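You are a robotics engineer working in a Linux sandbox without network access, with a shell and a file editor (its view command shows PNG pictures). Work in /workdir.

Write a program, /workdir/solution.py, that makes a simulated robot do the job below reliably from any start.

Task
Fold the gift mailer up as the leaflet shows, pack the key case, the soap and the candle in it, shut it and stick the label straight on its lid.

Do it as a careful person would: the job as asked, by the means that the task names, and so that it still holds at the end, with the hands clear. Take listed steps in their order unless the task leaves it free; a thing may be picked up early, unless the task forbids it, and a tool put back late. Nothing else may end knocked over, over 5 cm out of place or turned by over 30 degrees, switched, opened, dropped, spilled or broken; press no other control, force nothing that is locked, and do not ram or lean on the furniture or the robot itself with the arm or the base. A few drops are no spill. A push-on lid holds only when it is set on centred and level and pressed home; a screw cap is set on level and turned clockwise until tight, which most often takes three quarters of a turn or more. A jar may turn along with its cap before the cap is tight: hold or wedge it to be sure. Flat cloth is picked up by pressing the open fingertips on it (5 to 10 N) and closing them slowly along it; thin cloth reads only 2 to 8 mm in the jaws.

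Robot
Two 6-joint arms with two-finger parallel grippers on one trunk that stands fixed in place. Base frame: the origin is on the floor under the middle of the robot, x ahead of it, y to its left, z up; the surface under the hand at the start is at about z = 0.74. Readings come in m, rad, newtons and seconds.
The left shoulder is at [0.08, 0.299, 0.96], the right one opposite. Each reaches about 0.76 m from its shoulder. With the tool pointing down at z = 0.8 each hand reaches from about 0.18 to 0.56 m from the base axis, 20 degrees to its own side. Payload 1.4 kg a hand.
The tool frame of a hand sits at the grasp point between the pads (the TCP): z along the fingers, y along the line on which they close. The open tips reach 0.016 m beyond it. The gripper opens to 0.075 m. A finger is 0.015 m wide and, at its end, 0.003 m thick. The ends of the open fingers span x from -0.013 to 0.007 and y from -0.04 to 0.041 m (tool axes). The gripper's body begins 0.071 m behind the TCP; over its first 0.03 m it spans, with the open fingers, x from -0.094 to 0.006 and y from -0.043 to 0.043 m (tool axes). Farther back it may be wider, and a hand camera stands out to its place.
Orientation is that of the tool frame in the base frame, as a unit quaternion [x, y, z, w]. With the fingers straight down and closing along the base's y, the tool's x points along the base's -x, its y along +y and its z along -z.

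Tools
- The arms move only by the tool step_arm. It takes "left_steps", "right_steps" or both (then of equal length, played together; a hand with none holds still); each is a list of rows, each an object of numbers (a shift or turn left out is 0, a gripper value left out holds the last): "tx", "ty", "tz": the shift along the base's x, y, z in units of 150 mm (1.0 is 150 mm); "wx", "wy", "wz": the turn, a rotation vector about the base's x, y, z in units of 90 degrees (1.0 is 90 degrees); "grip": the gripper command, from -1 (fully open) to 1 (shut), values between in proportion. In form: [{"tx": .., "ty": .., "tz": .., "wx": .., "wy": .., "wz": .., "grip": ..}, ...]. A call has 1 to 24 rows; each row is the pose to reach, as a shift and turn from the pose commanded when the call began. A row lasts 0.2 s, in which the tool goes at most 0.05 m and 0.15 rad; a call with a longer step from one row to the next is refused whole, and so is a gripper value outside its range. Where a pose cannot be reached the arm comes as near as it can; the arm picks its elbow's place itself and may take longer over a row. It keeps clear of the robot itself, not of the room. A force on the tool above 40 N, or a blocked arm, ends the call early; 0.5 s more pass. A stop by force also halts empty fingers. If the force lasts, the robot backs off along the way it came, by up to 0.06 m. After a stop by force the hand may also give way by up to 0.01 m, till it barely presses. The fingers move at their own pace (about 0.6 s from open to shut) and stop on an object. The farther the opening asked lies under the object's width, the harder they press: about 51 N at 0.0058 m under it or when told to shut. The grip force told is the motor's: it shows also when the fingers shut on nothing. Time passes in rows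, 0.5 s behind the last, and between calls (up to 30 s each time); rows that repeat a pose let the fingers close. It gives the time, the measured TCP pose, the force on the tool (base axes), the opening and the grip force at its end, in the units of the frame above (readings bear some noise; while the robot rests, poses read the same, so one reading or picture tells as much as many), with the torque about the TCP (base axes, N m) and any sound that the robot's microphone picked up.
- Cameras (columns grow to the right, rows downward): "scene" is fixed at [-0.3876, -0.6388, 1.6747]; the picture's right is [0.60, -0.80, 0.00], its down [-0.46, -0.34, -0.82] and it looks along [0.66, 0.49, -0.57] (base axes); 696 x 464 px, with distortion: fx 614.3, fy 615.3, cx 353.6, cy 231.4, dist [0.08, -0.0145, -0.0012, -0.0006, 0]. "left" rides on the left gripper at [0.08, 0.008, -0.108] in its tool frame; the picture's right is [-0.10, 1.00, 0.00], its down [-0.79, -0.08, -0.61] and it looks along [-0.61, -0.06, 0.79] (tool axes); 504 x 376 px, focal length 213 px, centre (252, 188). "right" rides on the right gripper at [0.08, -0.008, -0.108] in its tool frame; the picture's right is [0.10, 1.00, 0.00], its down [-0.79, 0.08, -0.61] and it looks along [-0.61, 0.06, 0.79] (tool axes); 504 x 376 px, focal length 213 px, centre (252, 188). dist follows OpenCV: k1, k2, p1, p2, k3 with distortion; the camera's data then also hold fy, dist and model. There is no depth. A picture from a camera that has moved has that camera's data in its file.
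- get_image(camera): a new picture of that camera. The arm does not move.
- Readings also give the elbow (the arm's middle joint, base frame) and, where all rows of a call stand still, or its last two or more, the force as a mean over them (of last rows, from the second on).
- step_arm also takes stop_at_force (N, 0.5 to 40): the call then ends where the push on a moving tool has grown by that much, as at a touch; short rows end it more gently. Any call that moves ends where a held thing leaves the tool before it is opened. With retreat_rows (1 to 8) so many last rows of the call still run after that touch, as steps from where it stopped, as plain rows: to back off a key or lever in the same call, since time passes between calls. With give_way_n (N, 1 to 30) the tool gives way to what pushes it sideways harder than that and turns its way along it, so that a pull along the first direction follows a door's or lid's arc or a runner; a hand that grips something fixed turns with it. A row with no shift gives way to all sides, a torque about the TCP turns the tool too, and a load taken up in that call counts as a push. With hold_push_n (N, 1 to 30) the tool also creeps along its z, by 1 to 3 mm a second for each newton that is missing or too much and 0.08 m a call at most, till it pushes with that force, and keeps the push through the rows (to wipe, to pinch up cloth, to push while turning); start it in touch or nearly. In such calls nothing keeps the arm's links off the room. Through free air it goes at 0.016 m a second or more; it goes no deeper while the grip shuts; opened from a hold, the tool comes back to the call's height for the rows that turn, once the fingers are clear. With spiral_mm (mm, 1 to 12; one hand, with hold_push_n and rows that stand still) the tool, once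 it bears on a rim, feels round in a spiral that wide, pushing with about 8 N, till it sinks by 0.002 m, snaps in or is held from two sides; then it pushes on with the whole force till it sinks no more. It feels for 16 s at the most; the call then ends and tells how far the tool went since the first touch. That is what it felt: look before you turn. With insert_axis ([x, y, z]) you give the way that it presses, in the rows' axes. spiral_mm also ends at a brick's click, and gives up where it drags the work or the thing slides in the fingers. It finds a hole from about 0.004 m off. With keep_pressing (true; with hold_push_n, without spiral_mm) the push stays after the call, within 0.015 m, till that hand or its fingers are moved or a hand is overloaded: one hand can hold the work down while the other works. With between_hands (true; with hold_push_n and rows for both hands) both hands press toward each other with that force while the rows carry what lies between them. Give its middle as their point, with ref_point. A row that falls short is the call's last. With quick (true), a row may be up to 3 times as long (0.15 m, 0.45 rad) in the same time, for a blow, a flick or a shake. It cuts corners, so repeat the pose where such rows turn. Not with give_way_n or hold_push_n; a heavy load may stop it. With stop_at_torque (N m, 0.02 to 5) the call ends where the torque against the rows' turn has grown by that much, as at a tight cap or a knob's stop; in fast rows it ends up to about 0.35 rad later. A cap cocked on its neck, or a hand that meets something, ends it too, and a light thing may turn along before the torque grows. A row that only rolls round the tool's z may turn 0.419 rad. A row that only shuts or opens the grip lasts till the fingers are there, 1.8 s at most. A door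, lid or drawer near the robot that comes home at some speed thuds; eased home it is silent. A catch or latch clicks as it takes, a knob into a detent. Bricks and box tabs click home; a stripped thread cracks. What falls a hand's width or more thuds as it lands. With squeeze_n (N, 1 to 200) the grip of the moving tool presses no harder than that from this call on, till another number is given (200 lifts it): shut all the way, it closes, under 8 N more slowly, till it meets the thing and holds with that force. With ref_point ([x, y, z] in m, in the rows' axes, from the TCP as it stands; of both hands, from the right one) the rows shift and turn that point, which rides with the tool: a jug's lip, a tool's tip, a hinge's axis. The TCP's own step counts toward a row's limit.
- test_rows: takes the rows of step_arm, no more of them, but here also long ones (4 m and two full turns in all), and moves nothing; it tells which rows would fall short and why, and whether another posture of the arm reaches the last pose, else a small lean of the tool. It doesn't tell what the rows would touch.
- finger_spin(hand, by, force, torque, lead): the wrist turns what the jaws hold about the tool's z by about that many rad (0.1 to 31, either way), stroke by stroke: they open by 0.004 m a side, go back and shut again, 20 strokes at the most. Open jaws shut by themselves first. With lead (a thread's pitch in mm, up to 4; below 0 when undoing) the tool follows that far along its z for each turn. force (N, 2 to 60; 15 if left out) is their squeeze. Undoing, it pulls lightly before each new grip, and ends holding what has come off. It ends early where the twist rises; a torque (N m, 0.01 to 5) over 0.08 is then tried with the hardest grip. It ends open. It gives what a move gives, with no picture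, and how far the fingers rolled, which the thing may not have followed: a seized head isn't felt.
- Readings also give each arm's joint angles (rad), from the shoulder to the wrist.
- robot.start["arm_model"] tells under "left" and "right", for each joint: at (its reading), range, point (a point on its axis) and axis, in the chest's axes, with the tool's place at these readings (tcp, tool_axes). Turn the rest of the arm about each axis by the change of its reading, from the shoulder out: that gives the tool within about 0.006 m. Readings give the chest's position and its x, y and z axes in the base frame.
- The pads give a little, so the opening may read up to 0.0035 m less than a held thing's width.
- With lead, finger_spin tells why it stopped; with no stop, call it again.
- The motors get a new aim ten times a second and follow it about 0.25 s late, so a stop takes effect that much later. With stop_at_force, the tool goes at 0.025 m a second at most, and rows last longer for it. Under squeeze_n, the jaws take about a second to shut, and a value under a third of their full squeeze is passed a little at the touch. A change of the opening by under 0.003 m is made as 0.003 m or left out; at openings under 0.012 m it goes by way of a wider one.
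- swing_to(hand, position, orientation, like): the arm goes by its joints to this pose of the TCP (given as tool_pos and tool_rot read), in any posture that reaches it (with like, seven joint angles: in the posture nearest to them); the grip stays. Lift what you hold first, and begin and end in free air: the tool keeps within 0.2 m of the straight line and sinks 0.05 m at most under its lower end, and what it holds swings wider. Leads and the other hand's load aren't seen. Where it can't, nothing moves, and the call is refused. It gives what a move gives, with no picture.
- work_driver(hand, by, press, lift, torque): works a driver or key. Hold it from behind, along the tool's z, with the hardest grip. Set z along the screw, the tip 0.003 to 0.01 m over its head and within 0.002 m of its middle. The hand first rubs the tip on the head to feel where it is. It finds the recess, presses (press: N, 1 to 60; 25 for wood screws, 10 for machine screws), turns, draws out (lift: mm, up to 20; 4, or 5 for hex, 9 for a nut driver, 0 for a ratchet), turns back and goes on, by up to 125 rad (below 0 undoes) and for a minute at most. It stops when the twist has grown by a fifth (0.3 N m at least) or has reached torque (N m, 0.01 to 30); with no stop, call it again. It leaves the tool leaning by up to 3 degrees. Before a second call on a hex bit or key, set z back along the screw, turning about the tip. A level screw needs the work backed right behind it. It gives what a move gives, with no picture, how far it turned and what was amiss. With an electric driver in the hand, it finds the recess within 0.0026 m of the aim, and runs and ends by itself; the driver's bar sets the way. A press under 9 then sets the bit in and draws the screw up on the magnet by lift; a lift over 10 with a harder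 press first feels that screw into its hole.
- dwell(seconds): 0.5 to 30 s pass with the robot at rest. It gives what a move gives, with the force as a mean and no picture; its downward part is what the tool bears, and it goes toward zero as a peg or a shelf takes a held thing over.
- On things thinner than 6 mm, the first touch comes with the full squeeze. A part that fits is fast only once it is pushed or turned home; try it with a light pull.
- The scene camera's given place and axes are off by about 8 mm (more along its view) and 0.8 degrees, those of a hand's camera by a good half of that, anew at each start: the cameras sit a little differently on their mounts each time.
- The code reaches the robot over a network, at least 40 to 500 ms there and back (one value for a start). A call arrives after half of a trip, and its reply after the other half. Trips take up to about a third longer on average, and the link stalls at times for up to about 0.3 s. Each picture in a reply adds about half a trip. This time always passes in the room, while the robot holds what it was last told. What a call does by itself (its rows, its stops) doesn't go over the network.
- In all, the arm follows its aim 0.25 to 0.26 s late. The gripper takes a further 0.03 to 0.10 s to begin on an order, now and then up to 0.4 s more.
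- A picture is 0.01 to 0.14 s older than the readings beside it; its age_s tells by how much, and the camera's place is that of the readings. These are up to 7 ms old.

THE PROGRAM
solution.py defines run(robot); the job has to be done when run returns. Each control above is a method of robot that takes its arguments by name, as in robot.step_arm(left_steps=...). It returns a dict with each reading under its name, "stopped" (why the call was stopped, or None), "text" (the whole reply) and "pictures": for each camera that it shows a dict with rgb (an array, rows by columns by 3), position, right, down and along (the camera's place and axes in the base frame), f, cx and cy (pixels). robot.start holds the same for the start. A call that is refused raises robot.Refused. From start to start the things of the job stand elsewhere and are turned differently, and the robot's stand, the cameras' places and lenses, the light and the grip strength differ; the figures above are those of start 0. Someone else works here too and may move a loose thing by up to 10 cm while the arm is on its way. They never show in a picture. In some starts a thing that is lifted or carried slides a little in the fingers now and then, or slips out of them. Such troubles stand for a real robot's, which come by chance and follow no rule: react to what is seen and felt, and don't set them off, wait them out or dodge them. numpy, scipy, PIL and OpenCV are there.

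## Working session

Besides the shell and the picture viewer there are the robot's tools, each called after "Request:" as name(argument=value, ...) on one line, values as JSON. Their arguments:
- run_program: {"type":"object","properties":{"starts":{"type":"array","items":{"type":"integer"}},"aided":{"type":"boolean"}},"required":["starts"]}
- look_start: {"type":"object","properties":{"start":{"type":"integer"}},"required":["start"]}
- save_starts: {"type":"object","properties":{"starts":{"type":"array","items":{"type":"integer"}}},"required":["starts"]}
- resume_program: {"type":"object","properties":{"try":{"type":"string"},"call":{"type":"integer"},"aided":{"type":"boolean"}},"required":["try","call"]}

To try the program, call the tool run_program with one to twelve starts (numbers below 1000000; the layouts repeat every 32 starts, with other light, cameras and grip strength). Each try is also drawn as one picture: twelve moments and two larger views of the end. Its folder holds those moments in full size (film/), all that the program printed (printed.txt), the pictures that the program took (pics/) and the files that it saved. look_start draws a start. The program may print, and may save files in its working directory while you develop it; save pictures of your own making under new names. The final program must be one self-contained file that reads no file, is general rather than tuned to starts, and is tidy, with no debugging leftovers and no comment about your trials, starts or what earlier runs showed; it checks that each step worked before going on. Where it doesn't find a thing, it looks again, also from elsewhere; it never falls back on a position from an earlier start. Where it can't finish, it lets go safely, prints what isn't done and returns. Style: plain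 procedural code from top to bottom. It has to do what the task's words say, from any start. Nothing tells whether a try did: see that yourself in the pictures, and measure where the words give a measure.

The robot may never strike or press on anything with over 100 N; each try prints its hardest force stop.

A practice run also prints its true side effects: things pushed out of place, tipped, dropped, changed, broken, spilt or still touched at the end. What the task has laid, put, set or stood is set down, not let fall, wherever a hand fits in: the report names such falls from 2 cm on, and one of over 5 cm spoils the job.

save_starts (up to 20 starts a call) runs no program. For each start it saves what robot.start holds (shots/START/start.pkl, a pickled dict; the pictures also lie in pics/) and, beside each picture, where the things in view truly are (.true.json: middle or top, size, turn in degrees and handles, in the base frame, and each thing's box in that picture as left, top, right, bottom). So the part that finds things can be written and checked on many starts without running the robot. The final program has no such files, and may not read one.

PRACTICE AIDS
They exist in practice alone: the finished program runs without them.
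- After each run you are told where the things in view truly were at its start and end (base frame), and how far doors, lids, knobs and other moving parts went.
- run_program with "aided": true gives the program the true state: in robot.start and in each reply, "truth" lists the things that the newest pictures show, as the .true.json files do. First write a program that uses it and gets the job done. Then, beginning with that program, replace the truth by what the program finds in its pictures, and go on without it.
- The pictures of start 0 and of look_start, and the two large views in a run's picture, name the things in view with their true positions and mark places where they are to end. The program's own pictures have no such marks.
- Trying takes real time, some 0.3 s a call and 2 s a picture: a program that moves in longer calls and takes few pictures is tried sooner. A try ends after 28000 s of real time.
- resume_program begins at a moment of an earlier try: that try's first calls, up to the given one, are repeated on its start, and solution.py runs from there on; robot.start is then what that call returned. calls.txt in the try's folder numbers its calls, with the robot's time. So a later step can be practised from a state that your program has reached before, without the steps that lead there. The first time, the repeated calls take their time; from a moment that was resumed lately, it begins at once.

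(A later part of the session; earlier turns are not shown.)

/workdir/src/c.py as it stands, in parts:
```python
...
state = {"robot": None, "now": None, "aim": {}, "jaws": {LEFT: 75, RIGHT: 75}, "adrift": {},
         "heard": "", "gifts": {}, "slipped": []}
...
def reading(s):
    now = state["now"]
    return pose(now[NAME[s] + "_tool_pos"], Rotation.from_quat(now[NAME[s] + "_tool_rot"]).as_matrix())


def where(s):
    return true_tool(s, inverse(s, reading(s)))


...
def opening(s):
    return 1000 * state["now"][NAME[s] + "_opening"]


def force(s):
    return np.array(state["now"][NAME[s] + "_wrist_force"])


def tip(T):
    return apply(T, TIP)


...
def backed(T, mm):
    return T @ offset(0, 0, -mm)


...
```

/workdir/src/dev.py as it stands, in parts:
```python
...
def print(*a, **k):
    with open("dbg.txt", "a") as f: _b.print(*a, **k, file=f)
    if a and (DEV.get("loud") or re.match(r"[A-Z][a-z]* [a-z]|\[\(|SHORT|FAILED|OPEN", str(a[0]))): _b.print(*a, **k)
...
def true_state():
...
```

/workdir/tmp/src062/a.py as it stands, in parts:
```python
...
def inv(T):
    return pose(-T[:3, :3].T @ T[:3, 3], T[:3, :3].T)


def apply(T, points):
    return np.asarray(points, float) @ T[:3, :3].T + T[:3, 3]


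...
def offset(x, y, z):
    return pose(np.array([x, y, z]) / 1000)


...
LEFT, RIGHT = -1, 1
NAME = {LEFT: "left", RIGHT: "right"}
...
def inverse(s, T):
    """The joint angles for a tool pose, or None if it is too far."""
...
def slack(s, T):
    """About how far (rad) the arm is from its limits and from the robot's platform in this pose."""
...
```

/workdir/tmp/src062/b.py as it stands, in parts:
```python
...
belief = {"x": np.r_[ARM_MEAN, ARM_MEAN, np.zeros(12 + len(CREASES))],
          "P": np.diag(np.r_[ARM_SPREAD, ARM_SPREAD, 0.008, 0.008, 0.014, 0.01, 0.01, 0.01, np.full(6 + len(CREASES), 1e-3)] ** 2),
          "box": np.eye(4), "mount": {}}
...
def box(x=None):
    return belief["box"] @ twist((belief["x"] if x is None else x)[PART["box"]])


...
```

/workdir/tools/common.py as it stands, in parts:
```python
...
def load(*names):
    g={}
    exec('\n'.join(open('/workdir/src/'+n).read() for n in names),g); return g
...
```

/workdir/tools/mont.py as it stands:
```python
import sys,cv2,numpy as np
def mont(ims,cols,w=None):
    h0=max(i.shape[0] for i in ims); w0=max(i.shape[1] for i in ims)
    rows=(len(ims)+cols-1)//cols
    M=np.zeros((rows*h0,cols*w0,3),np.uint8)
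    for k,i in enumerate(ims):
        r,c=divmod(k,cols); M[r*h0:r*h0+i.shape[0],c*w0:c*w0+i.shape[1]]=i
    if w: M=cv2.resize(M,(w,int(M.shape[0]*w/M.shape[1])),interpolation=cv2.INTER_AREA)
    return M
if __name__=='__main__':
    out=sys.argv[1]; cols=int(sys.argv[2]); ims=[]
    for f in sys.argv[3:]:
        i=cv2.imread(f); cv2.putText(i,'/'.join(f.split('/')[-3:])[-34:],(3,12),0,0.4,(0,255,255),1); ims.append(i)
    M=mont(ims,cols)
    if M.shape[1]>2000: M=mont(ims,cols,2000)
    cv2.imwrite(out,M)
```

```bash
cd /workdir; cat tools/tb.py
```

```text
# tb.py RUN mark from to panel... : angles, and tips in the TRUE box frame at each call (arm errors as believed at the mark)
import sys; sys.path.insert(0,'/workdir/tools')
from common import *
g=load('a.py','b.py','c.py','d.py','dev.py');np.set_printoptions(precision=0);globals().update({k:v for k,v in g.items() if not k.startswith('__')})
L,M,n0=pickle.load(open(sorted(glob.glob(f'/workdir/runs/{sys.argv[1]}*'))[0]+'/log.pkl','rb'))
by={ab(n):n for n in TN};by['lid']='lid';by['li']='left inner'
a,b_=int(sys.argv[3]),int(sys.argv[4])
snaps=[(i+1+n0,e[3][2]) for i,e in enumerate(L) if e[3]]
st,b,d=M[sys.argv[2]][1] if sys.argv[2] in M else min(snaps,key=lambda k:abs(k[0]-a))[1]
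belief.update(b);DEV.update(d);B=box()
for i in range(max(n0+1,a-8),b_+1):
    r=L[i-1-n0][1];DEV['truth']=r.get('truth',DEV.get('truth',[]));T,F=true_state();B=B if T is None else T
    if i<a or L[i-1-n0][0]=='get_image': continue
    state['now']=r
    print(i,L[i-1-n0][0][:2],'%.3f %.3f %.0f|%.0f %.0f %.0f'%(*B[:2,3],1000*(B[2,3]-TABLE),yaw_of(B),*np.degrees(np.arcsin(B[2,1::-1]))),'?'*(T is None),*[f"{k}={F.get(by[k],0):.0f}"+'?'*(by[k] not in DEV['fresh']) for k in sys.argv[5:]],
      *[f"{NAME[s][0].upper()}{1000*apply(inv(B),tip(where(s)))}{opening(s):.0f}" for s in NAME if NAME[s]+'_tool_pos' in r])
```

```bash
cd /workdir; python3 tools/tb.py 063_start37 laid 143 188 fr ba lo lt li; python3 tools/tb.py 063_start41 laid 150 186 fr ba lo lt li
```

```text
(no output)
```

```bash
cd /workdir; python3 tools/tb.py 063_start43 laid 176 200 fr ba lo lt li; python3 tools/tb.py 063_start45 laid 170 198 fr ba lo lt li;  python3 tools/tb.py 063_start37 laid 200 216 fr ba lo lt li
```

```text
(no output)
```

```bash
cd /workdir; ls runs/063_start37; python3 - <<'E'
import pickle
L,M,n0=pickle.load(open('/workdir/runs/063_start37/log.pkl','rb'))
print(len(L),n0,{k:v[0] for k,v in M.items()})
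print([e[0][:3] for e in L[140:160]])
E
python3 tools/tb.py 063_start37 laid 143 188 fr ba lo lt li; echo rc $?; cat tools/common.py
```

```text
calls.txt
dbg.txt
film
film.png
log.pkl
pics
printed.txt
solution.py
498 0 {'laid': 123, 'rolled': 225, 'rolled2': 277, 'packed': 382, 'wings': 411, 'shut': 449}
['ste', 'ste', 'ste', 'ste', 'ste', 'ste', 'ste', 'ste', 'ste', 'ste', 'ste', 'ste', 'ste', 'ste', 'ste', 'ste', 'ste', 'ste', 'ste', 'ste']
rc 0
import sys,pickle,json,glob,os
sys.path.insert(0,'/workdir/tools')
from mont import mont
def load(*names):
    g={}
    exec('\n'.join(open('/workdir/src/'+n).read() for n in names),g); return g
import numpy as np
np.set_printoptions(precision=2,suppress=True,linewidth=170)
CEN={'':(0,0),' inside':(0,4),' back wall':(0,86),' front wall':(0,-86),' lid':(0,170.3),' tuck flap':(0,251)}
for s,n in((-1,' left'),(1,' right')):
    CEN.update({n+' back ear':(107.6*s,84.6),n+' front ear':(107.6*s,-84.6),n+' inner wall':(197.85*s,0),n+' lid wing':(102.2*s,170),n+' outer wall':(122.9*s,0),n+' wall top':(160.9*s,0)})
def true_flat(things):
    A=[];B=[]
    for t in things:
        k=t['name'][11:]
        if t['name'].startswith('gift mailer') and k in CEN: A.append(np.array(CEN[k])/1000);B.append(t.get('centre',t.get('top'))[:2])
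    A=np.array(A);B=np.array(B);a=A-A.mean(0);b=B-B.mean(0)
    y=np.arctan2((a[:,0]*b[:,1]-a[:,1]*b[:,0]).sum(),(a*b).sum())
    R=np.array([[np.cos(y),-np.sin(y),0],[np.sin(y),np.cos(y),0],[0,0,1]]);M=np.eye(4);M[:3,:3]=R;M[:2,3]=B.mean(0)-R[:2,:2]@A.mean(0);M[2,3]=0.74
    return M
def start_truth(s): return json.load(open(f'/workdir/shots/{s}/pics/000_scene.true.json'))['things']
import cv2
def scatter(x,y,c=None,w=270,h=140,line=False,title=''):
    im=np.full((h,w,3),255,'u1');x=np.array(x,float);y=np.array(y,float)
    x0,x1,y0,y1=x.min(),x.max()+1e-9,y.min(),y.max()+1e-9
    X=lambda v:int(40+(v-x0)/(x1-x0)*(w-48));Y=lambda v:int(h-16-(v-y0)/(y1-y0)*(h-24))
    if x0<0<x1: cv2.line(im,(X(0),0),(X(0),h),(200,200,200))
    if y0<0<y1: cv2.line(im,(0,Y(0)),(w,Y(0)),(200,200,200))
    col={'r':(0,0,255),'b':(255,0,0),'g':(0,160,0),'k':(0,0,0)}
    for i in range(len(x)): cv2.circle(im,(X(x[i]),Y(y[i])),2,col[c[i]] if c else (0,0,0),-1)
    for t,p in((f'{y1:.2f}',(0,12)),(f'{y0:.2f}',(0,h-16)),(f'{x0:.2f}',(36,h-3)),(f'{x1:.2f}',(w-40,h-3)),(title,(w//2-30,h-3))): cv2.putText(im,t,p,0,0.35,(0,0,0))
    cv2.rectangle(im,(0,0),(w-1,h-1),(128,128,128));return im
```

```bash
cd /workdir; sed -i "s/^L,M,n0=pickle/import builtins;print=builtins.print\nL,M,n0=pickle/" tools/tb.py; grep -l "dev.py" tools/*.py; python3 tools/tb.py 063_start37 laid 143 188 fr ba lo lt li | cut -c1-110; python3 tools/tb.py 063_start41 laid 155 172 fr ba lo lt li| cut -c1-110
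```

```text
tools/ov.py
tools/refit.py
tools/tb.py
tools/tg.py
tools/tr.py
tools/tv.py
143 st 0.406 -0.019 2|-95 0 1  fr=86 ba=83 lo=31 lt=10 li=10 L[-186.  -13.   73.]0 R[ 47. -56.  47.]2
144 st 0.405 -0.019 1|-95 0 1  fr=86 ba=83 lo=30 lt=11 li=10 L[-186.  -12.   73.]0 R[ 47. -56.  47.]2
145 st 0.405 -0.019 1|-95 0 1  fr=86 ba=83 lo=30 lt=11 li=10 L[-186.  -12.   72.]0 R[ 48. -56.  46.]2
146 st 0.404 -0.017 1|-95 0 0  fr=86 ba=83 lo=69 lt=6 li=5 L[-142.   -9.   77.]55 R[ 48. -56.  46.]2
147 st 0.404 -0.017 1|-95 -0 0  fr=86 ba=83 lo=91 lt=45 li=11 L[-75.  -6.  73.]61 R[ 47. -56.  46.]2
148 st 0.404 -0.017 1|-95 0 0  fr=86 ba=83 lo=91 lt=89 li=18 L[-59.  -4.  54.]61 R[ 48. -56.  46.]2
149 st 0.404 -0.018 0|-95 0 0  fr=86 ba=84 lo=90 lt=90 li=64 L[-76.  12.  28.]32 R[ 48. -56.  46.]2
150 st 0.406 -0.018 0|-95 -0 0  fr=85 ba=84 lo=90 lt=70 li=107 L[-86.  13.  27.]13 R[ 48. -57.  46.]2
151 st 0.406 -0.018 0|-95 -0 0  fr=85 ba=84 lo=90 lt=70 li=106 L[-86.  13.  27.]13 R[ 48. -56.  47.]2
152 st 0.406 -0.018 0|-95 -0 0  fr=85 ba=84 lo=90 lt=70 li=106 L[-86.  13.  27.]13 R[ 48. -56.  47.]2
153 st 0.406 -0.018 0|-95 -0 0  fr=85 ba=84 lo=90 lt=69 li=110 L[-87.  13.  27.]10 R[ 48. -55.  47.]2
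154 st 0.408 -0.019 0|-95 0 0  fr=85 ba=84 lo=90 lt=69 li=110 L[-87.  13.  26.]10 R[ 48. -56.  47.]2
155 st 0.409 -0.019 0|-95 0 0  fr=85 ba=84 lo=90 lt=69 li=110 L[-87.  14.  24.]10 R[ 48. -56.  47.]2
156 st 0.409 -0.019 0|-95 0 0  fr=85 ba=84 lo=90 lt=69 li=110 L[-87.  15.  22.]10 R[ 48. -56.  47.]2
157 st 0.409 -0.019 0|-95 0 0  fr=85 ba=84 lo=90 lt=69 li=110 L[-87.  15.  21.]10 R[ 48. -56.  47.]2
158 st 0.409 -0.019 0|-95 0 0  fr=85 ba=84 lo=90 lt=69 li=110 L[-87.  15.  20.]10 R[ 48. -56.  47.]2
159 st 0.406 -0.013 3|-94 -1 -1  fr=84 ba=84 lo=90 lt=70 li=110 L[-86.  15.  23.]9 R[ 48. -56.  46.]2
160 st 0.407 -0.014 2|-94 -1 -1  fr=84 ba=84 lo=90 lt=70 li=110 L[-87.  15.  22.]9 R[ 48. -56.  46.]2
161 st 0.408 -0.016 1|-94 -1 0  fr=84 ba=84 lo=90 lt=70 li=110 L[-86.  15.  22.]9 R[ 48. -56.  47.]2
162 st 0.409 -0.017 1|-94 -1 0  fr=84 ba=84 lo=90 lt=70 li=110 L[-87.  15.  22.]9 R[ 48. -56.  46.]2
163 st 0.411 -0.019 1|-94 0 0  fr=84 ba=84 lo=90 lt=70 li=110 L[-86.  14.  21.]9 R[ 48. -56.  47.]2
164 st 0.412 -0.019 1|-94 0 1  fr=84 ba=84 lo=90 lt=71 li=109 L[-87.  15.  20.]9 R[ 48. -57.  47.]2
165 st 0.408 -0.013 3|-94 -1 -1  fr=84 ba=84 lo=90 lt=71 li=109 L[-85.  15.  23.]9 R[ 49. -57.  47.]2
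166 st 0.409 -0.014 2|-94 -1 -0  fr=84 ba=84 lo=90 lt=71 li=109 L[-86.  15.  22.]9 R[ 48. -57.  47.]2
167 st 0.409 -0.016 1|-94 -1 -0  fr=84 ba=84 lo=90 lt=71 li=109 L[-86.  15.  22.]9 R[ 48. -57.  46.]2
168 st 0.410 -0.017 1|-94 -0 0  fr=84 ba=84 lo=90 lt=71 li=109 L[-86.  15.  21.]9 R[ 48. -57.  46.]2
169 st 0.412 -0.018 1|-94 0 1  fr=84 ba=84 lo=90 lt=71 li=109 L[-86.  14.  20.]9 R[ 48. -56.  47.]2
170 st 0.413 -0.020 1|-94 0 1  fr=84 ba=84 lo=90 lt=71 li=109 L[-87.  14.  20.]9 R[ 48. -57.  47.]2
171 st 0.413 -0.019 1|-94 -0 0  fr=84 ba=84 lo=90 lt=70 li=109 L[-86.  15.  22.]28 R[ 48. -58.  46.]2
172 st 0.412 -0.018 1|-94 -1 0  fr=83 ba=84 lo=90 lt=70 li=109 L[-85. -15.  87.]28 R[ 48. -57.  47.]2
173 st 0.412 -0.018 1|-94 -1 0  fr=83 ba=84 lo=90 lt=70 li=109 L[-88. -21.  98.]28 R[ 48. -57.  47.]2
174 st 0.412 -0.018 1|-94 -1 0  fr=83 ba=84 lo=90 lt=70 li=109 L[-86. -20.  76.]0 R[ 48. -57.  47.]2
175 st 0.412 -0.018 1|-94 -1 0  fr=83 ba=84 lo=90 lt=70 li=109 L[-86. -20.  76.]0 R[ 48. -57.  47.]2
176 st 0.414 -0.020 1|-95 0 1  fr=84 ba=84 lo=90 lt=70 li=109 L[-87. -20.  76.]0 R[ 48. -57.  47.]2
177 st 0.414 -0.020 1|-95 0 1  fr=84 ba=84 lo=90 lt=70 li=108 L[-88. -19.  74.]0 R[ 48. -57.  47.]2
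178 st 0.413 -0.018 1|-95 -1 0  fr=83 ba=84 lo=90 lt=70 li=109 L[-88. -20. 101.]0 R[ 48. -57.  47.]2
179 st 0.413 -0.018 1|-95 -1 0  fr=83 ba=84 lo=90? lt=70 li=109 L[-228.  -60.  196.]0 R[ 48. -58.  47.]2
182 st 0.412 -0.017 1|-94 -1 0  fr=83 ba=84 lo=90 lt=70 li=109? L[-83.  -5. 100.]0 R[ 48. -58.  46.]2
183 st 0.412 -0.017 1|-94 -1 0  fr=83 ba=84 lo=90 lt=70 li=109? L[-82.  -4.  77.]0 R[ 48. -58.  46.]2
184 st 0.412 -0.017 1|-94 -1 0  fr=83 ba=84 lo=90 lt=70 li=109? L[-82.  -6.  76.]0 R[ 48. -57.  46.]2
185 st 0.412 -0.017 1|-94 -1 0  fr=83 ba=84 lo=90 lt=70 li=109? L[-81.  -5.  75.]0 R[ 48. -58.  47.]2
186 st 0.412 -0.017 1|-94 -1 0  fr=83 ba=84 lo=90 lt=70 li=109? L[-82.  -5.  74.]0 R[ 48. -58.  46.]2
187 st 0.414 -0.020 1|-95 -0 0  fr=84 ba=84 lo=90 lt=70 li=109? L[-83.  -5.  74.]0 R[ 48. -57.  46.]2
188 st 0.413 -0.018 1|-95 -1 0  fr=83 ba=84 lo=51 lt=48 li=109? L[-84.  -7. 100.]0 R[ 48. -58.  47.]2
155 st 0.412 -0.016 0|-95 0 0  fr=85 ba=85 lo=91 lt=88 li=21 L[-57.  -6.  53.]61 R[ 52. -56.  51.]2
156 st 0.413 -0.016 0|-95 -0 0  fr=85 ba=85 lo=90 lt=92 li=65 L[-75.  11.  28.]30 R[ 52. -56.  50.]2
157 st 0.414 -0.017 0|-96 -0 0  fr=84 ba=85 lo=90 lt=68 li=108 L[-83.  11.  28.]12 R[ 52. -56.  51.]2
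158 st 0.415 -0.017 0|-96 0 0  fr=84 ba=85 lo=90 lt=69 li=108 L[-83.  11.  28.]12 R[ 52. -56.  51.]2
159 st 0.415 -0.017 0|-96 0 0  fr=84 ba=85 lo=90 lt=69 li=108 L[-83.  11.  27.]12 R[ 52. -56.  51.]2
160 st 0.415 -0.017 0|-96 -0 0  fr=84 ba=85 lo=90 lt=69 li=108 L[-84.  11.  26.]12 R[ 52. -56.  51.]2
161 st 0.416 -0.017 0|-95 -0 0  fr=84 ba=85 lo=90 lt=69 li=111 L[-85.  12.  23.]9 R[ 52. -56.  51.]2
162 st 0.416 -0.017 0|-95 -0 0  fr=84 ba=85 lo=90 lt=69 li=111 L[-85.  12.  23.]9 R[ 52. -56.  51.]2
163 st 0.419 -0.018 0|-96 0 0  fr=84 ba=85 lo=90 lt=69 li=111 L[-85.  12.  22.]9 R[ 52. -56.  51.]2
164 st 0.416 -0.014 2|-95 -1 -1  fr=84 ba=85 lo=90 lt=69 li=111 L[-82.  11.  25.]9 R[ 52. -57.  51.]2
165 st 0.417 -0.015 1|-95 -1 -0  fr=84 ba=85 lo=90 lt=68 li=112 L[-83.  11.  24.]9 R[ 52. -57.  51.]2
166 st 0.417 -0.016 0|-95 -0 0  fr=84 ba=85 lo=90 lt=68 li=112 L[-83.  11.  23.]9 R[ 52. -56.  51.]2
167 st 0.418 -0.017 0|-95 0 0  fr=83 ba=85 lo=90 lt=69 li=111 L[-84.  11.  23.]9 R[ 52. -57.  51.]2
168 st 0.419 -0.017 0|-95 0 0  fr=83 ba=85 lo=90 lt=69 li=111 L[-84.  12.  22.]9 R[ 52. -57.  51.]2
169 st 0.422 -0.018 0|-95 -0 0  fr=83 ba=85 lo=90 lt=69 li=111 L[-85.  12.  22.]9 R[ 52. -57.  51.]2
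170 st 0.418 -0.012 2|-95 -1 -1  fr=83 ba=85 lo=90 lt=69 li=111 L[-83.  11.  25.]9 R[ 52. -57.  51.]2
171 st 0.418 -0.014 1|-95 -0 -0  fr=83 ba=85 lo=90 lt=69 li=111 L[-82.  11.  23.]9 R[ 52. -57.  51.]2
172 st 0.419 -0.016 0|-95 -0 -0  fr=83 ba=85 lo=90 lt=69 li=111 L[-82.  11.  23.]9 R[ 52. -57.  51.]2
```

```bash
cd /workdir; python3 tools/tb.py 063_start43 laid 179 192 fr ba lo lt li| cut -c1-110; echo; python3 tools/tb.py 063_start45 laid 173 196 fr ba lo lt li| cut -c1-110; echo;  python3 tools/tb.py 063_start37 laid 203 216 fr ba lo lt li| cut -c1-110
```

```text
179 st 0.413 -0.014 1|-96 0 1  fr=86 ba=88 lo=91 lt=95 li=13 L[-58. -14.  54.]61 R[ 51. -63.  50.]2
180 st 0.415 -0.014 1|-96 0 1  fr=86 ba=88 lo=90 lt=97 li=59 L[-75.   3.  28.]31 R[ 50. -63.  50.]2
181 st 0.417 -0.015 0|-96 -0 0  fr=85 ba=88 lo=90 lt=78 li=101 L[-85.   3.  27.]13 R[ 50. -64.  49.]2
182 st 0.419 -0.015 0|-96 -0 0  fr=84 ba=88 lo=90 lt=79 li=101 L[-84.   1.  27.]13 R[ 51. -64.  50.]2
183 st 0.419 -0.015 0|-96 -0 0  fr=84 ba=88 lo=90 lt=80 li=100 L[-86.   2.  27.]9 R[ 51. -64.  50.]2
184 st 0.419 -0.015 0|-96 -0 0  fr=85 ba=88 lo=90 lt=80 li=100 L[-86.   1.  26.]9 R[ 51. -63.  50.]2
185 st 0.419 -0.015 1|-96 1 0  fr=86 ba=88 lo=90 lt=80 li=99 L[-85.   3.  26.]28 R[ 51. -62.  50.]2
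186 st 0.418 -0.015 1|-96 1 0  fr=86 ba=88? lo=90 lt=80 li=99 L[-85. -19.  87.]28 R[ 50. -62.  50.]2
187 st 0.418 -0.015 1|-96 1 0  fr=86 ba=88? lo=90 lt=80 li=99 L[-84. -23.  98.]28 R[ 50. -62.  50.]2
188 st 0.418 -0.015 1|-96 1 0  fr=86 ba=88? lo=90 lt=80 li=99 L[-83. -23.  77.]0 R[ 51. -62.  50.]2
189 st 0.418 -0.015 1|-96 1 0  fr=86 ba=88? lo=90 lt=80 li=99 L[-83. -24.  76.]0 R[ 50. -62.  50.]2
190 st 0.417 -0.015 0|-96 -0 0  fr=86 ba=88? lo=90 lt=81 li=98 L[-83. -24.  75.]0 R[ 51. -63.  50.]2
191 st 0.417 -0.015 0|-96 -0 0  fr=86 ba=88? lo=90 lt=89 li=91 L[-83. -24.  74.]0 R[ 51. -62.  50.]2
192 st 0.418 -0.015 0|-96 0 0  fr=86 ba=88? lo=90 lt=94 li=85 L[-83. -24.  72.]0 R[ 51. -62.  50.]2

173 st 0.403 0.011 -0|-93 -0 0  fr=86 ba=88 lo=91 lt=90 li=21 L[-57.  -3.  52.]61 R[ 58. -54.  52.]2
174 st 0.404 0.010 -0|-94 0 0  fr=86 ba=88 lo=90 lt=96 li=60 L[-73.  13.  27.]31 R[ 58. -54.  52.]2
175 st 0.406 0.010 0|-94 -0 0  fr=85 ba=88 lo=90 lt=69 li=110 L[-83.  14.  28.]11 R[ 58. -54.  52.]2
176 st 0.406 0.010 0|-94 -0 0  fr=85 ba=88 lo=90 lt=70 li=107 L[-82.  13.  26.]14 R[ 58. -54.  52.]2
177 st 0.407 0.010 0|-94 -0 0  fr=85 ba=88 lo=90 lt=69 li=109 L[-82.  13.  26.]11 R[ 58. -54.  52.]2
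178 st 0.407 0.010 0|-94 -0 0  fr=85 ba=88 lo=90 lt=69 li=109 L[-83.  14.  24.]11 R[ 57. -55.  52.]2
179 st 0.407 0.010 0|-94 -0 0  fr=85 ba=88 lo=90 lt=69 li=109 L[-82.  15.  22.]11 R[ 58. -55.  52.]2
180 st 0.408 0.010 0|-94 -0 0  fr=85 ba=88 lo=90 lt=69 li=109 L[-83.  15.  21.]11 R[ 58. -54.  52.]2
181 st 0.408 0.009 0|-94 0 0  fr=85 ba=88 lo=90 lt=69 li=109 L[-83.  15.  20.]11 R[ 58. -54.  52.]2
182 st 0.406 0.012 1|-93 0 -0  fr=85 ba=88 lo=90 lt=70 li=110 L[-82.  15.  24.]9 R[ 58. -54.  52.]2
183 st 0.406 0.010 0|-93 0 0  fr=85 ba=88 lo=90 lt=70 li=110 L[-83.  15.  23.]9 R[ 58. -54.  52.]2
184 st 0.407 0.010 0|-93 0 0  fr=85 ba=88 lo=90 lt=70 li=110 L[-83.  15.  22.]9 R[ 58. -54.  52.]2
185 st 0.409 0.009 0|-93 -0 0  fr=85 ba=88 lo=90 lt=71 li=109 L[-83.  15.  21.]9 R[ 58. -55.  52.]2
186 st 0.409 0.009 0|-94 -0 0  fr=85 ba=88 lo=90 lt=84 li=96 L[-84.  16.  20.]10 R[ 58. -55.  52.]2
187 st 0.409 0.009 0|-94 0 0  fr=85 ba=89 lo=90 lt=87 li=92 L[-76.  18.  20.]28 R[ 58. -55.  52.]2
188 st 0.408 0.010 1|-94 1 -0  fr=86 ba=89? lo=90 lt=87 li=92 L[-77.  -8.  87.]28 R[ 58. -54.  53.]2
189 st 0.407 0.010 1|-94 1 0  fr=86 ba=89? lo=90 lt=87 li=92 L[-81. -13.  98.]28 R[ 58. -53.  52.]2
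190 st 0.407 0.010 1|-94 1 -0  fr=86 ba=89? lo=90 lt=87 li=92 L[-81. -13.  76.]0 R[ 58. -53.  52.]2
191 st 0.407 0.010 1|-94 1 -0  fr=86 ba=89? lo=90 lt=87 li=92 L[-81. -13.  76.]0 R[ 58. -53.  52.]2
192 st 0.407 0.010 0|-94 0 0  fr=86 ba=89? lo=90 lt=87 li=92 L[-81. -13.  75.]0 R[ 58. -54.  52.]2
193 st 0.407 0.010 0|-94 0 0  fr=86 ba=89? lo=90 lt=88 li=92 L[-81. -13.  74.]0 R[ 58. -54.  52.]2
194 st 0.407 0.010 0|-94 0 0  fr=86 ba=89? lo=90 lt=95 li=86 L[-80. -13.  72.]0 R[ 58. -54.  52.]2
195 st 0.407 0.010 0|-94 0 0  fr=85 ba=89? lo=90 lt=94 li=86 L[-80. -13.  71.]0 R[ 58. -54.  52.]2
196 st 0.407 0.010 1|-94 1 -0  fr=86 ba=89? lo=90 lt=94 li=86 L[-81. -13. 100.]0 R[ 58. -53.  52.]2

203 st 0.415 -0.021 0|-94 0 -0  fr=86 ba=82 lo=84 lt=52 li=68 L[-64.  -3.  51.]60 R[ 48. -55.  47.]2
204 st 0.415 -0.021 0|-94 0 0  fr=86 ba=82 lo=88 lt=69 li=88 L[-78.  19.  28.]31 R[ 48. -55.  47.]2
205 st 0.415 -0.021 0|-95 0 0  fr=86 ba=82 lo=90 lt=70 li=106 L[-86.  20.  26.]13 R[ 48. -55.  47.]2
206 st 0.415 -0.021 0|-95 0 0  fr=86 ba=82 lo=90 lt=70 li=106 L[-86.  20.  26.]13 R[ 48. -55.  47.]2
207 st 0.415 -0.021 0|-95 0 0  fr=86 ba=82 lo=90 lt=70 li=110 L[-86.  20.  26.]9 R[ 48. -55.  47.]2
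208 st 0.417 -0.021 0|-95 0 0  fr=86 ba=82 lo=90 lt=70 li=110 L[-87.  20.  25.]9 R[ 48. -55.  47.]2
209 st 0.420 -0.022 0|-95 0 0  fr=85 ba=82 lo=90 lt=72 li=109 L[-87.  20.  25.]9 R[ 48. -56.  47.]2
210 st 0.420 -0.023 0|-95 -0 0  fr=85 ba=82 lo=90 lt=74 li=106 L[-87.  20.  24.]10 R[ 48. -56.  47.]2
211 st 0.422 -0.023 0|-95 0 0  fr=85 ba=82 lo=90 lt=79 li=101 L[-87.  21.  23.]10 R[ 48. -56.  47.]2
212 st 0.422 -0.023 0|-95 0 0  fr=85 ba=85 lo=90 lt=80 li=101 L[-87.  21.  21.]10 R[ 48. -56.  47.]2
213 st 0.422 -0.023 1|-95 0 0  fr=85 ba=88 lo=90 lt=81 li=98 L[-81.  23.  22.]28 R[ 48. -56.  47.]2
214 st 0.419 -0.022 0|-95 0 0  fr=86 ba=88 lo=90 lt=82 li=98 L[-87.  -6.  90.]28 R[ 48. -55.  47.]2
215 st 0.419 -0.022 0|-95 0 0  fr=86 ba=88 lo=90 lt=82 li=98 L[-85. -11. 101.]28 R[ 48. -55.  47.]2
216 st 0.418 -0.022 0|-95 -0 0  fr=86 ba=88 lo=90 lt=82 li=98 L[-85. -10.  79.]0 R[ 48. -55.  47.]2
```

```bash
cd /workdir; cat > tools/rolls.py <<'E'
# rolls.py RUN...: the pinch of each side wall, call by call
import sys; sys.path.insert(0,'/workdir/tools')
from common import *
import builtins
for run in sys.argv[1:]:
  for d in sorted(glob.glob(f'/workdir/runs/{run}')):
    g=load('a.py','b.py','c.py','d.py','dev.py');globals().update({k:v for k,v in g.items() if not k.startswith('__')});print=builtins.print
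    L,M,n0=pickle.load(open(d+'/log.pkl','rb'))
    for mk,s in (('laid',-1),('rolled',1)):
        if mk not in M: continue
        n,(st,b,dv)=M[mk];belief.update(b);DEV.update(dv);w=NAME[s];out=[];on=False;B=box()
        for i in range(n-n0,min(len(L),n-n0+140)):
            r=L[i][1];DEV['truth']=r.get('truth',DEV.get('truth',[]));T,F=true_state();B=B if T is None else T
            if L[i][0]=='get_image': continue
            state['now']=r
            tot=sum(F.get(f'{w} {k}',0) for k in('outer','top','inner'))-270
            if not on and tot>-12 and opening(s)<16: on=True;out.append('fr%.0f ba%.0f'%(F['front'],F['back']))
            if on:
                if opening(s)>20 or F[w+' top']>77: out.append('=>%.0f'%F[w+' top']);break
                p=1000*apply(inv(B),tip(where(s)));f=B[:3,:3].T@force(s)
                out.append('%.1f/%.1f/%.1f/z%.0f/%.0fN'%(tot,F[w+' top'],opening(s),p[2],f[2]))
        print(d.split('/')[-1][4:],w[0],' '.join(out[:int(os.environ.get('N',9))]+out[-1:]))
E
python3 tools/rolls.py '062_start*' '063_start4[1357]' 063_start37
```

```text
start0 l fr82 ba85 -3.2/69.7/12.9/z28/0N -3.3/69.7/12.9/z28/-1N 0.2/69.1/9.2/z27/4N 0.4/70.9/9.2/z26/9N 0.5/74.7/9.4/z26/11N 0.5/76.0/9.4/z24/12N 0.6/76.4/9.1/z22/13N 0.5/76.3/9.1/z21/22N =>78
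start0 r fr85 ba89 -3.2/69.8/12.9/z28/1N -3.3/69.8/12.9/z27/-0N -2.6/69.5/10.8/z27/1N -2.4/69.5/10.9/z26/6N -2.2/69.4/10.8/z25/8N -2.0/69.2/10.9/z23/8N -1.6/69.1/10.8/z21/15N -1.6/69.1/10.8/z20/19N =>89
start1 l fr84 ba87 -3.3/69.8/12.9/z28/-0N -3.3/69.8/12.9/z28/-0N 0.1/69.8/9.2/z27/3N 0.0/73.3/9.5/z26/10N =>80 =>80
start1 r fr86 ba89 -3.5/69.7/12.9/z28/0N -3.5/69.7/12.9/z28/0N 0.0/70.2/9.2/z27/1N 0.5/75.2/9.5/z26/9N =>80 =>80
start12 l fr83 ba85 -2.3/68.8/11.5/z27/0N -2.2/68.9/11.3/z27/0N 0.2/68.7/8.9/z27/1N 0.3/70.5/9.1/z26/10N 0.4/73.6/9.4/z25/10N 0.5/76.8/9.6/z23/8N =>80 =>80
start12 r fr85 ba89 -6.1/70.9/13.9/z28/1N -6.0/71.2/13.7/z28/1N -5.8/71.3/13.7/z26/7N -5.5/70.5/13.7/z24/9N -5.0/69.9/13.9/z21/11N -5.0/69.9/13.7/z21/16N -4.9/70.1/13.7/z20/23N 0.3/69.4/8.9/z23/-1N =>74
start14 l fr82 ba86 -3.3/69.7/13.0/z28/-1N -3.4/69.7/13.0/z28/1N 0.0/69.5/9.3/z28/1N 0.2/72.8/9.3/z27/10N =>77 =>77
start14 r fr86 ba89 -7.8/72.3/15.1/z28/0N -6.7/71.8/14.2/z27/0N -6.6/71.9/14.2/z26/8N -6.2/71.2/14.5/z24/9N -5.9/70.5/14.5/z22/9N -5.6/70.5/14.5/z21/12N -5.6/70.7/14.5/z20/20N -4.8/69.8/13.3/z22/0N =>80
start22 l fr84 ba85 -2.4/69.8/13.2/z26/0N -2.4/69.8/13.2/z26/-1N 0.0/70.6/9.3/z27/1N 0.1/76.6/9.5/z25/7N =>79 =>79
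start22 r fr86 ba89 =>78 =>78
start25 l fr84 ba85 -2.9/68.8/11.5/z29/2N -2.5/69.0/11.2/z29/1N 0.0/69.1/9.0/z29/-1N 0.2/73.0/9.3/z27/10N =>79 =>79
start25 r fr86 ba89 -4.9/69.8/13.4/z28/1N -4.7/69.9/13.1/z28/1N -4.5/69.6/13.1/z26/7N -4.2/69.3/13.1/z24/7N -4.1/69.2/13.1/z22/9N -4.0/69.3/13.1/z21/15N -3.9/69.5/13.1/z21/21N 0.2/69.9/9.0/z26/-2N =>75
start3 l fr84 ba85 -5.1/69.6/13.3/z28/6N -4.8/70.0/13.0/z28/2N -4.4/69.4/13.0/z25/6N -4.3/69.2/13.0/z23/7N -4.1/69.4/13.0/z22/11N -3.9/69.5/13.0/z21/21N 0.2/69.1/8.8/z25/1N 0.2/69.2/8.8/z24/8N =>79
start3 r fr86 ba89 -4.8/69.7/13.3/z29/1N -4.6/69.8/13.0/z29/2N -4.7/69.8/13.0/z27/6N -4.3/69.3/13.0/z24/7N -4.0/69.3/13.0/z22/9N -3.9/69.5/13.0/z21/17N -3.9/69.6/13.0/z20/25N 0.3/71.2/9.1/z23/-0N =>80
start4 l fr84 ba85 -2.4/68.9/11.3/z28/1N -2.2/69.1/11.2/z28/0N 0.0/68.6/8.5/z28/1N 0.1/72.9/9.2/z27/9N =>80 =>80
start4 r fr87 ba89 -3.2/69.8/13.4/z29/-0N -3.3/69.8/13.4/z29/-0N -2.6/69.4/11.2/z29/2N -2.6/69.5/11.2/z27/5N 0.4/70.0/8.7/z26/11N =>80 =>80
start7 l fr83 ba85 -4.0/69.3/12.2/z28/1N -4.0/69.3/12.2/z28/1N 0.0/69.4/9.4/z29/1N 0.3/76.0/9.4/z26/8N =>77 =>77
start7 r fr85 ba89 -4.0/69.8/13.0/z26/-0N -4.1/69.7/13.0/z26/1N 0.1/70.1/9.4/z25/-0N 0.0/70.3/9.4/z24/4N 0.2/74.1/9.4/z23/5N =>79 =>79
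start41 l fr84 ba85 -3.2/68.5/12.2/z28/1N -2.7/68.8/12.0/z28/1N -2.7/68.8/11.8/z27/1N -2.5/68.7/12.0/z26/5N 0.3/68.6/8.8/z23/9N 0.3/68.6/8.8/z23/15N 0.3/68.6/8.8/z22/18N 0.3/68.6/8.6/z25/-4N =>70
start41 r fr88 ba89 -7.2/71.9/14.6/z29/2N =>78 =>78
start43 l fr85 ba88 =>78 =>78
start43 r fr88 ba89 -5.5/70.2/13.6/z28/3N -5.2/70.2/13.3/z28/1N -4.8/69.7/13.3/z26/11N -4.7/69.6/13.3/z25/9N -4.5/69.5/13.3/z23/9N -4.3/69.5/13.3/z22/16N -4.1/69.7/13.3/z20/25N 0.1/70.6/8.8/z24/-0N =>85
start45 l fr85 ba88 -1.4/68.9/10.9/z28/-1N -3.6/69.7/14.3/z26/1N -1.7/68.8/11.1/z26/2N -1.7/68.8/11.1/z24/8N -1.5/68.9/11.1/z22/9N -1.5/69.0/11.1/z21/18N -1.3/69.2/11.1/z20/27N 0.3/69.9/9.0/z24/1N =>84
start45 r fr90 ba89 -4.5/70.2/12.8/z28/1N -4.6/70.1/12.8/z28/2N 0.3/70.3/9.2/z28/4N 0.4/73.6/9.2/z27/9N =>80 =>80
start47 l fr85 ba85 -6.2/70.6/14.1/z29/0N -5.8/70.6/13.6/z29/1N -5.2/70.1/13.6/z26/10N -4.7/69.6/13.4/z24/10N -4.6/69.5/13.3/z22/9N -4.2/69.5/13.3/z21/17N -4.0/69.7/13.4/z20/31N -0.2/69.2/9.8/z23/-0N =>82
start47 r fr88 ba89 -2.1/68.8/11.4/z30/1N -2.0/68.8/11.4/z29/2N -1.7/68.9/11.0/z29/3N -1.5/68.9/11.0/z27/7N -1.4/68.9/11.2/z25/8N -1.4/68.9/11.0/z23/8N -1.3/68.9/11.0/z22/13N -1.3/69.0/11.0/z21/18N =>81
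start37 l fr85 ba84 -3.8/69.6/12.6/z27/-1N -4.2/69.8/12.9/z27/-1N -4.2/69.8/12.9/z27/3N -1.3/69.2/10.1/z27/1N -1.2/69.3/10.1/z26/7N -1.2/69.3/10.1/z24/7N -1.1/69.3/10.1/z22/8N -0.9/69.1/10.1/z21/13N =>70
start37 r fr88 ba89 -2.4/68.9/11.2/z28/1N -2.8/69.8/14.3/z28/1N 0.0/69.6/8.8/z28/-0N 0.1/72.6/9.5/z26/10N =>80 =>80
```

```bash
cd /workdir; cat > tmp/s3.py <<'E'
import sys; sys.path.insert(0,'/workdir/tools')
from body import *
np.set_printoptions(precision=2,suppress=True,linewidth=200)
P=[]
for run in sorted(glob.glob('/workdir/runs/06[23]_start*')):
    L,M,n0=pickle.load(open(f'{run}/log.pkl','rb'))
    k=next((i for i,e in enumerate(L) if e[0]=='dwell'),None)
    if k is None or k+2>=len(L): continue
    state['now']=L[k+2][1];P.append((reading(LEFT),reading(RIGHT)))
for d in ((0,0,0),(-30,0,-30),(-40,0,-20),(-40,0,-40),(-50,-5,-30),(-60,-5,-20),(-20,0,-50)):
    D=offset(*d)
    print(d,np.sort([slack(LEFT,backed(D@a,75)) for a,b in P])[:4],np.sort([slack(RIGHT,D@b) for a,b in P])[:4],np.sort([inverse(RIGHT,D@b)[5] for a,b in P])[:3])
E
python3 tmp/s3.py
```

```text
(0, 0, 0) [-1.   -1.   -1.   -0.14] [0.12 0.12 0.13 0.13] [-1.68 -1.68 -1.65]
(-30, 0, -30) [0.14 0.15 0.2  0.2 ] [0.13 0.13 0.14 0.14] [-1.65 -1.64 -1.62]
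(-40, 0, -20) [0.11 0.13 0.18 0.18] [0.13 0.13 0.14 0.14] [-1.63 -1.63 -1.6 ]
(-40, 0, -40) [0.21 0.23 0.27 0.27] [0.13 0.13 0.14 0.14] [-1.63 -1.63 -1.6 ]
(-50, -5, -30) [0.21 0.22 0.26 0.26] [0.12 0.12 0.13 0.13] [-1.69 -1.67 -1.65]
(-60, -5, -20) [0.18 0.2  0.23 0.23] [0.12 0.12 0.13 0.13] [-1.68 -1.66 -1.64]
(-20, 0, -50) [0.2  0.22 0.27 0.27] [0.12 0.13 0.13 0.13] [-1.66 -1.66 -1.63]
```

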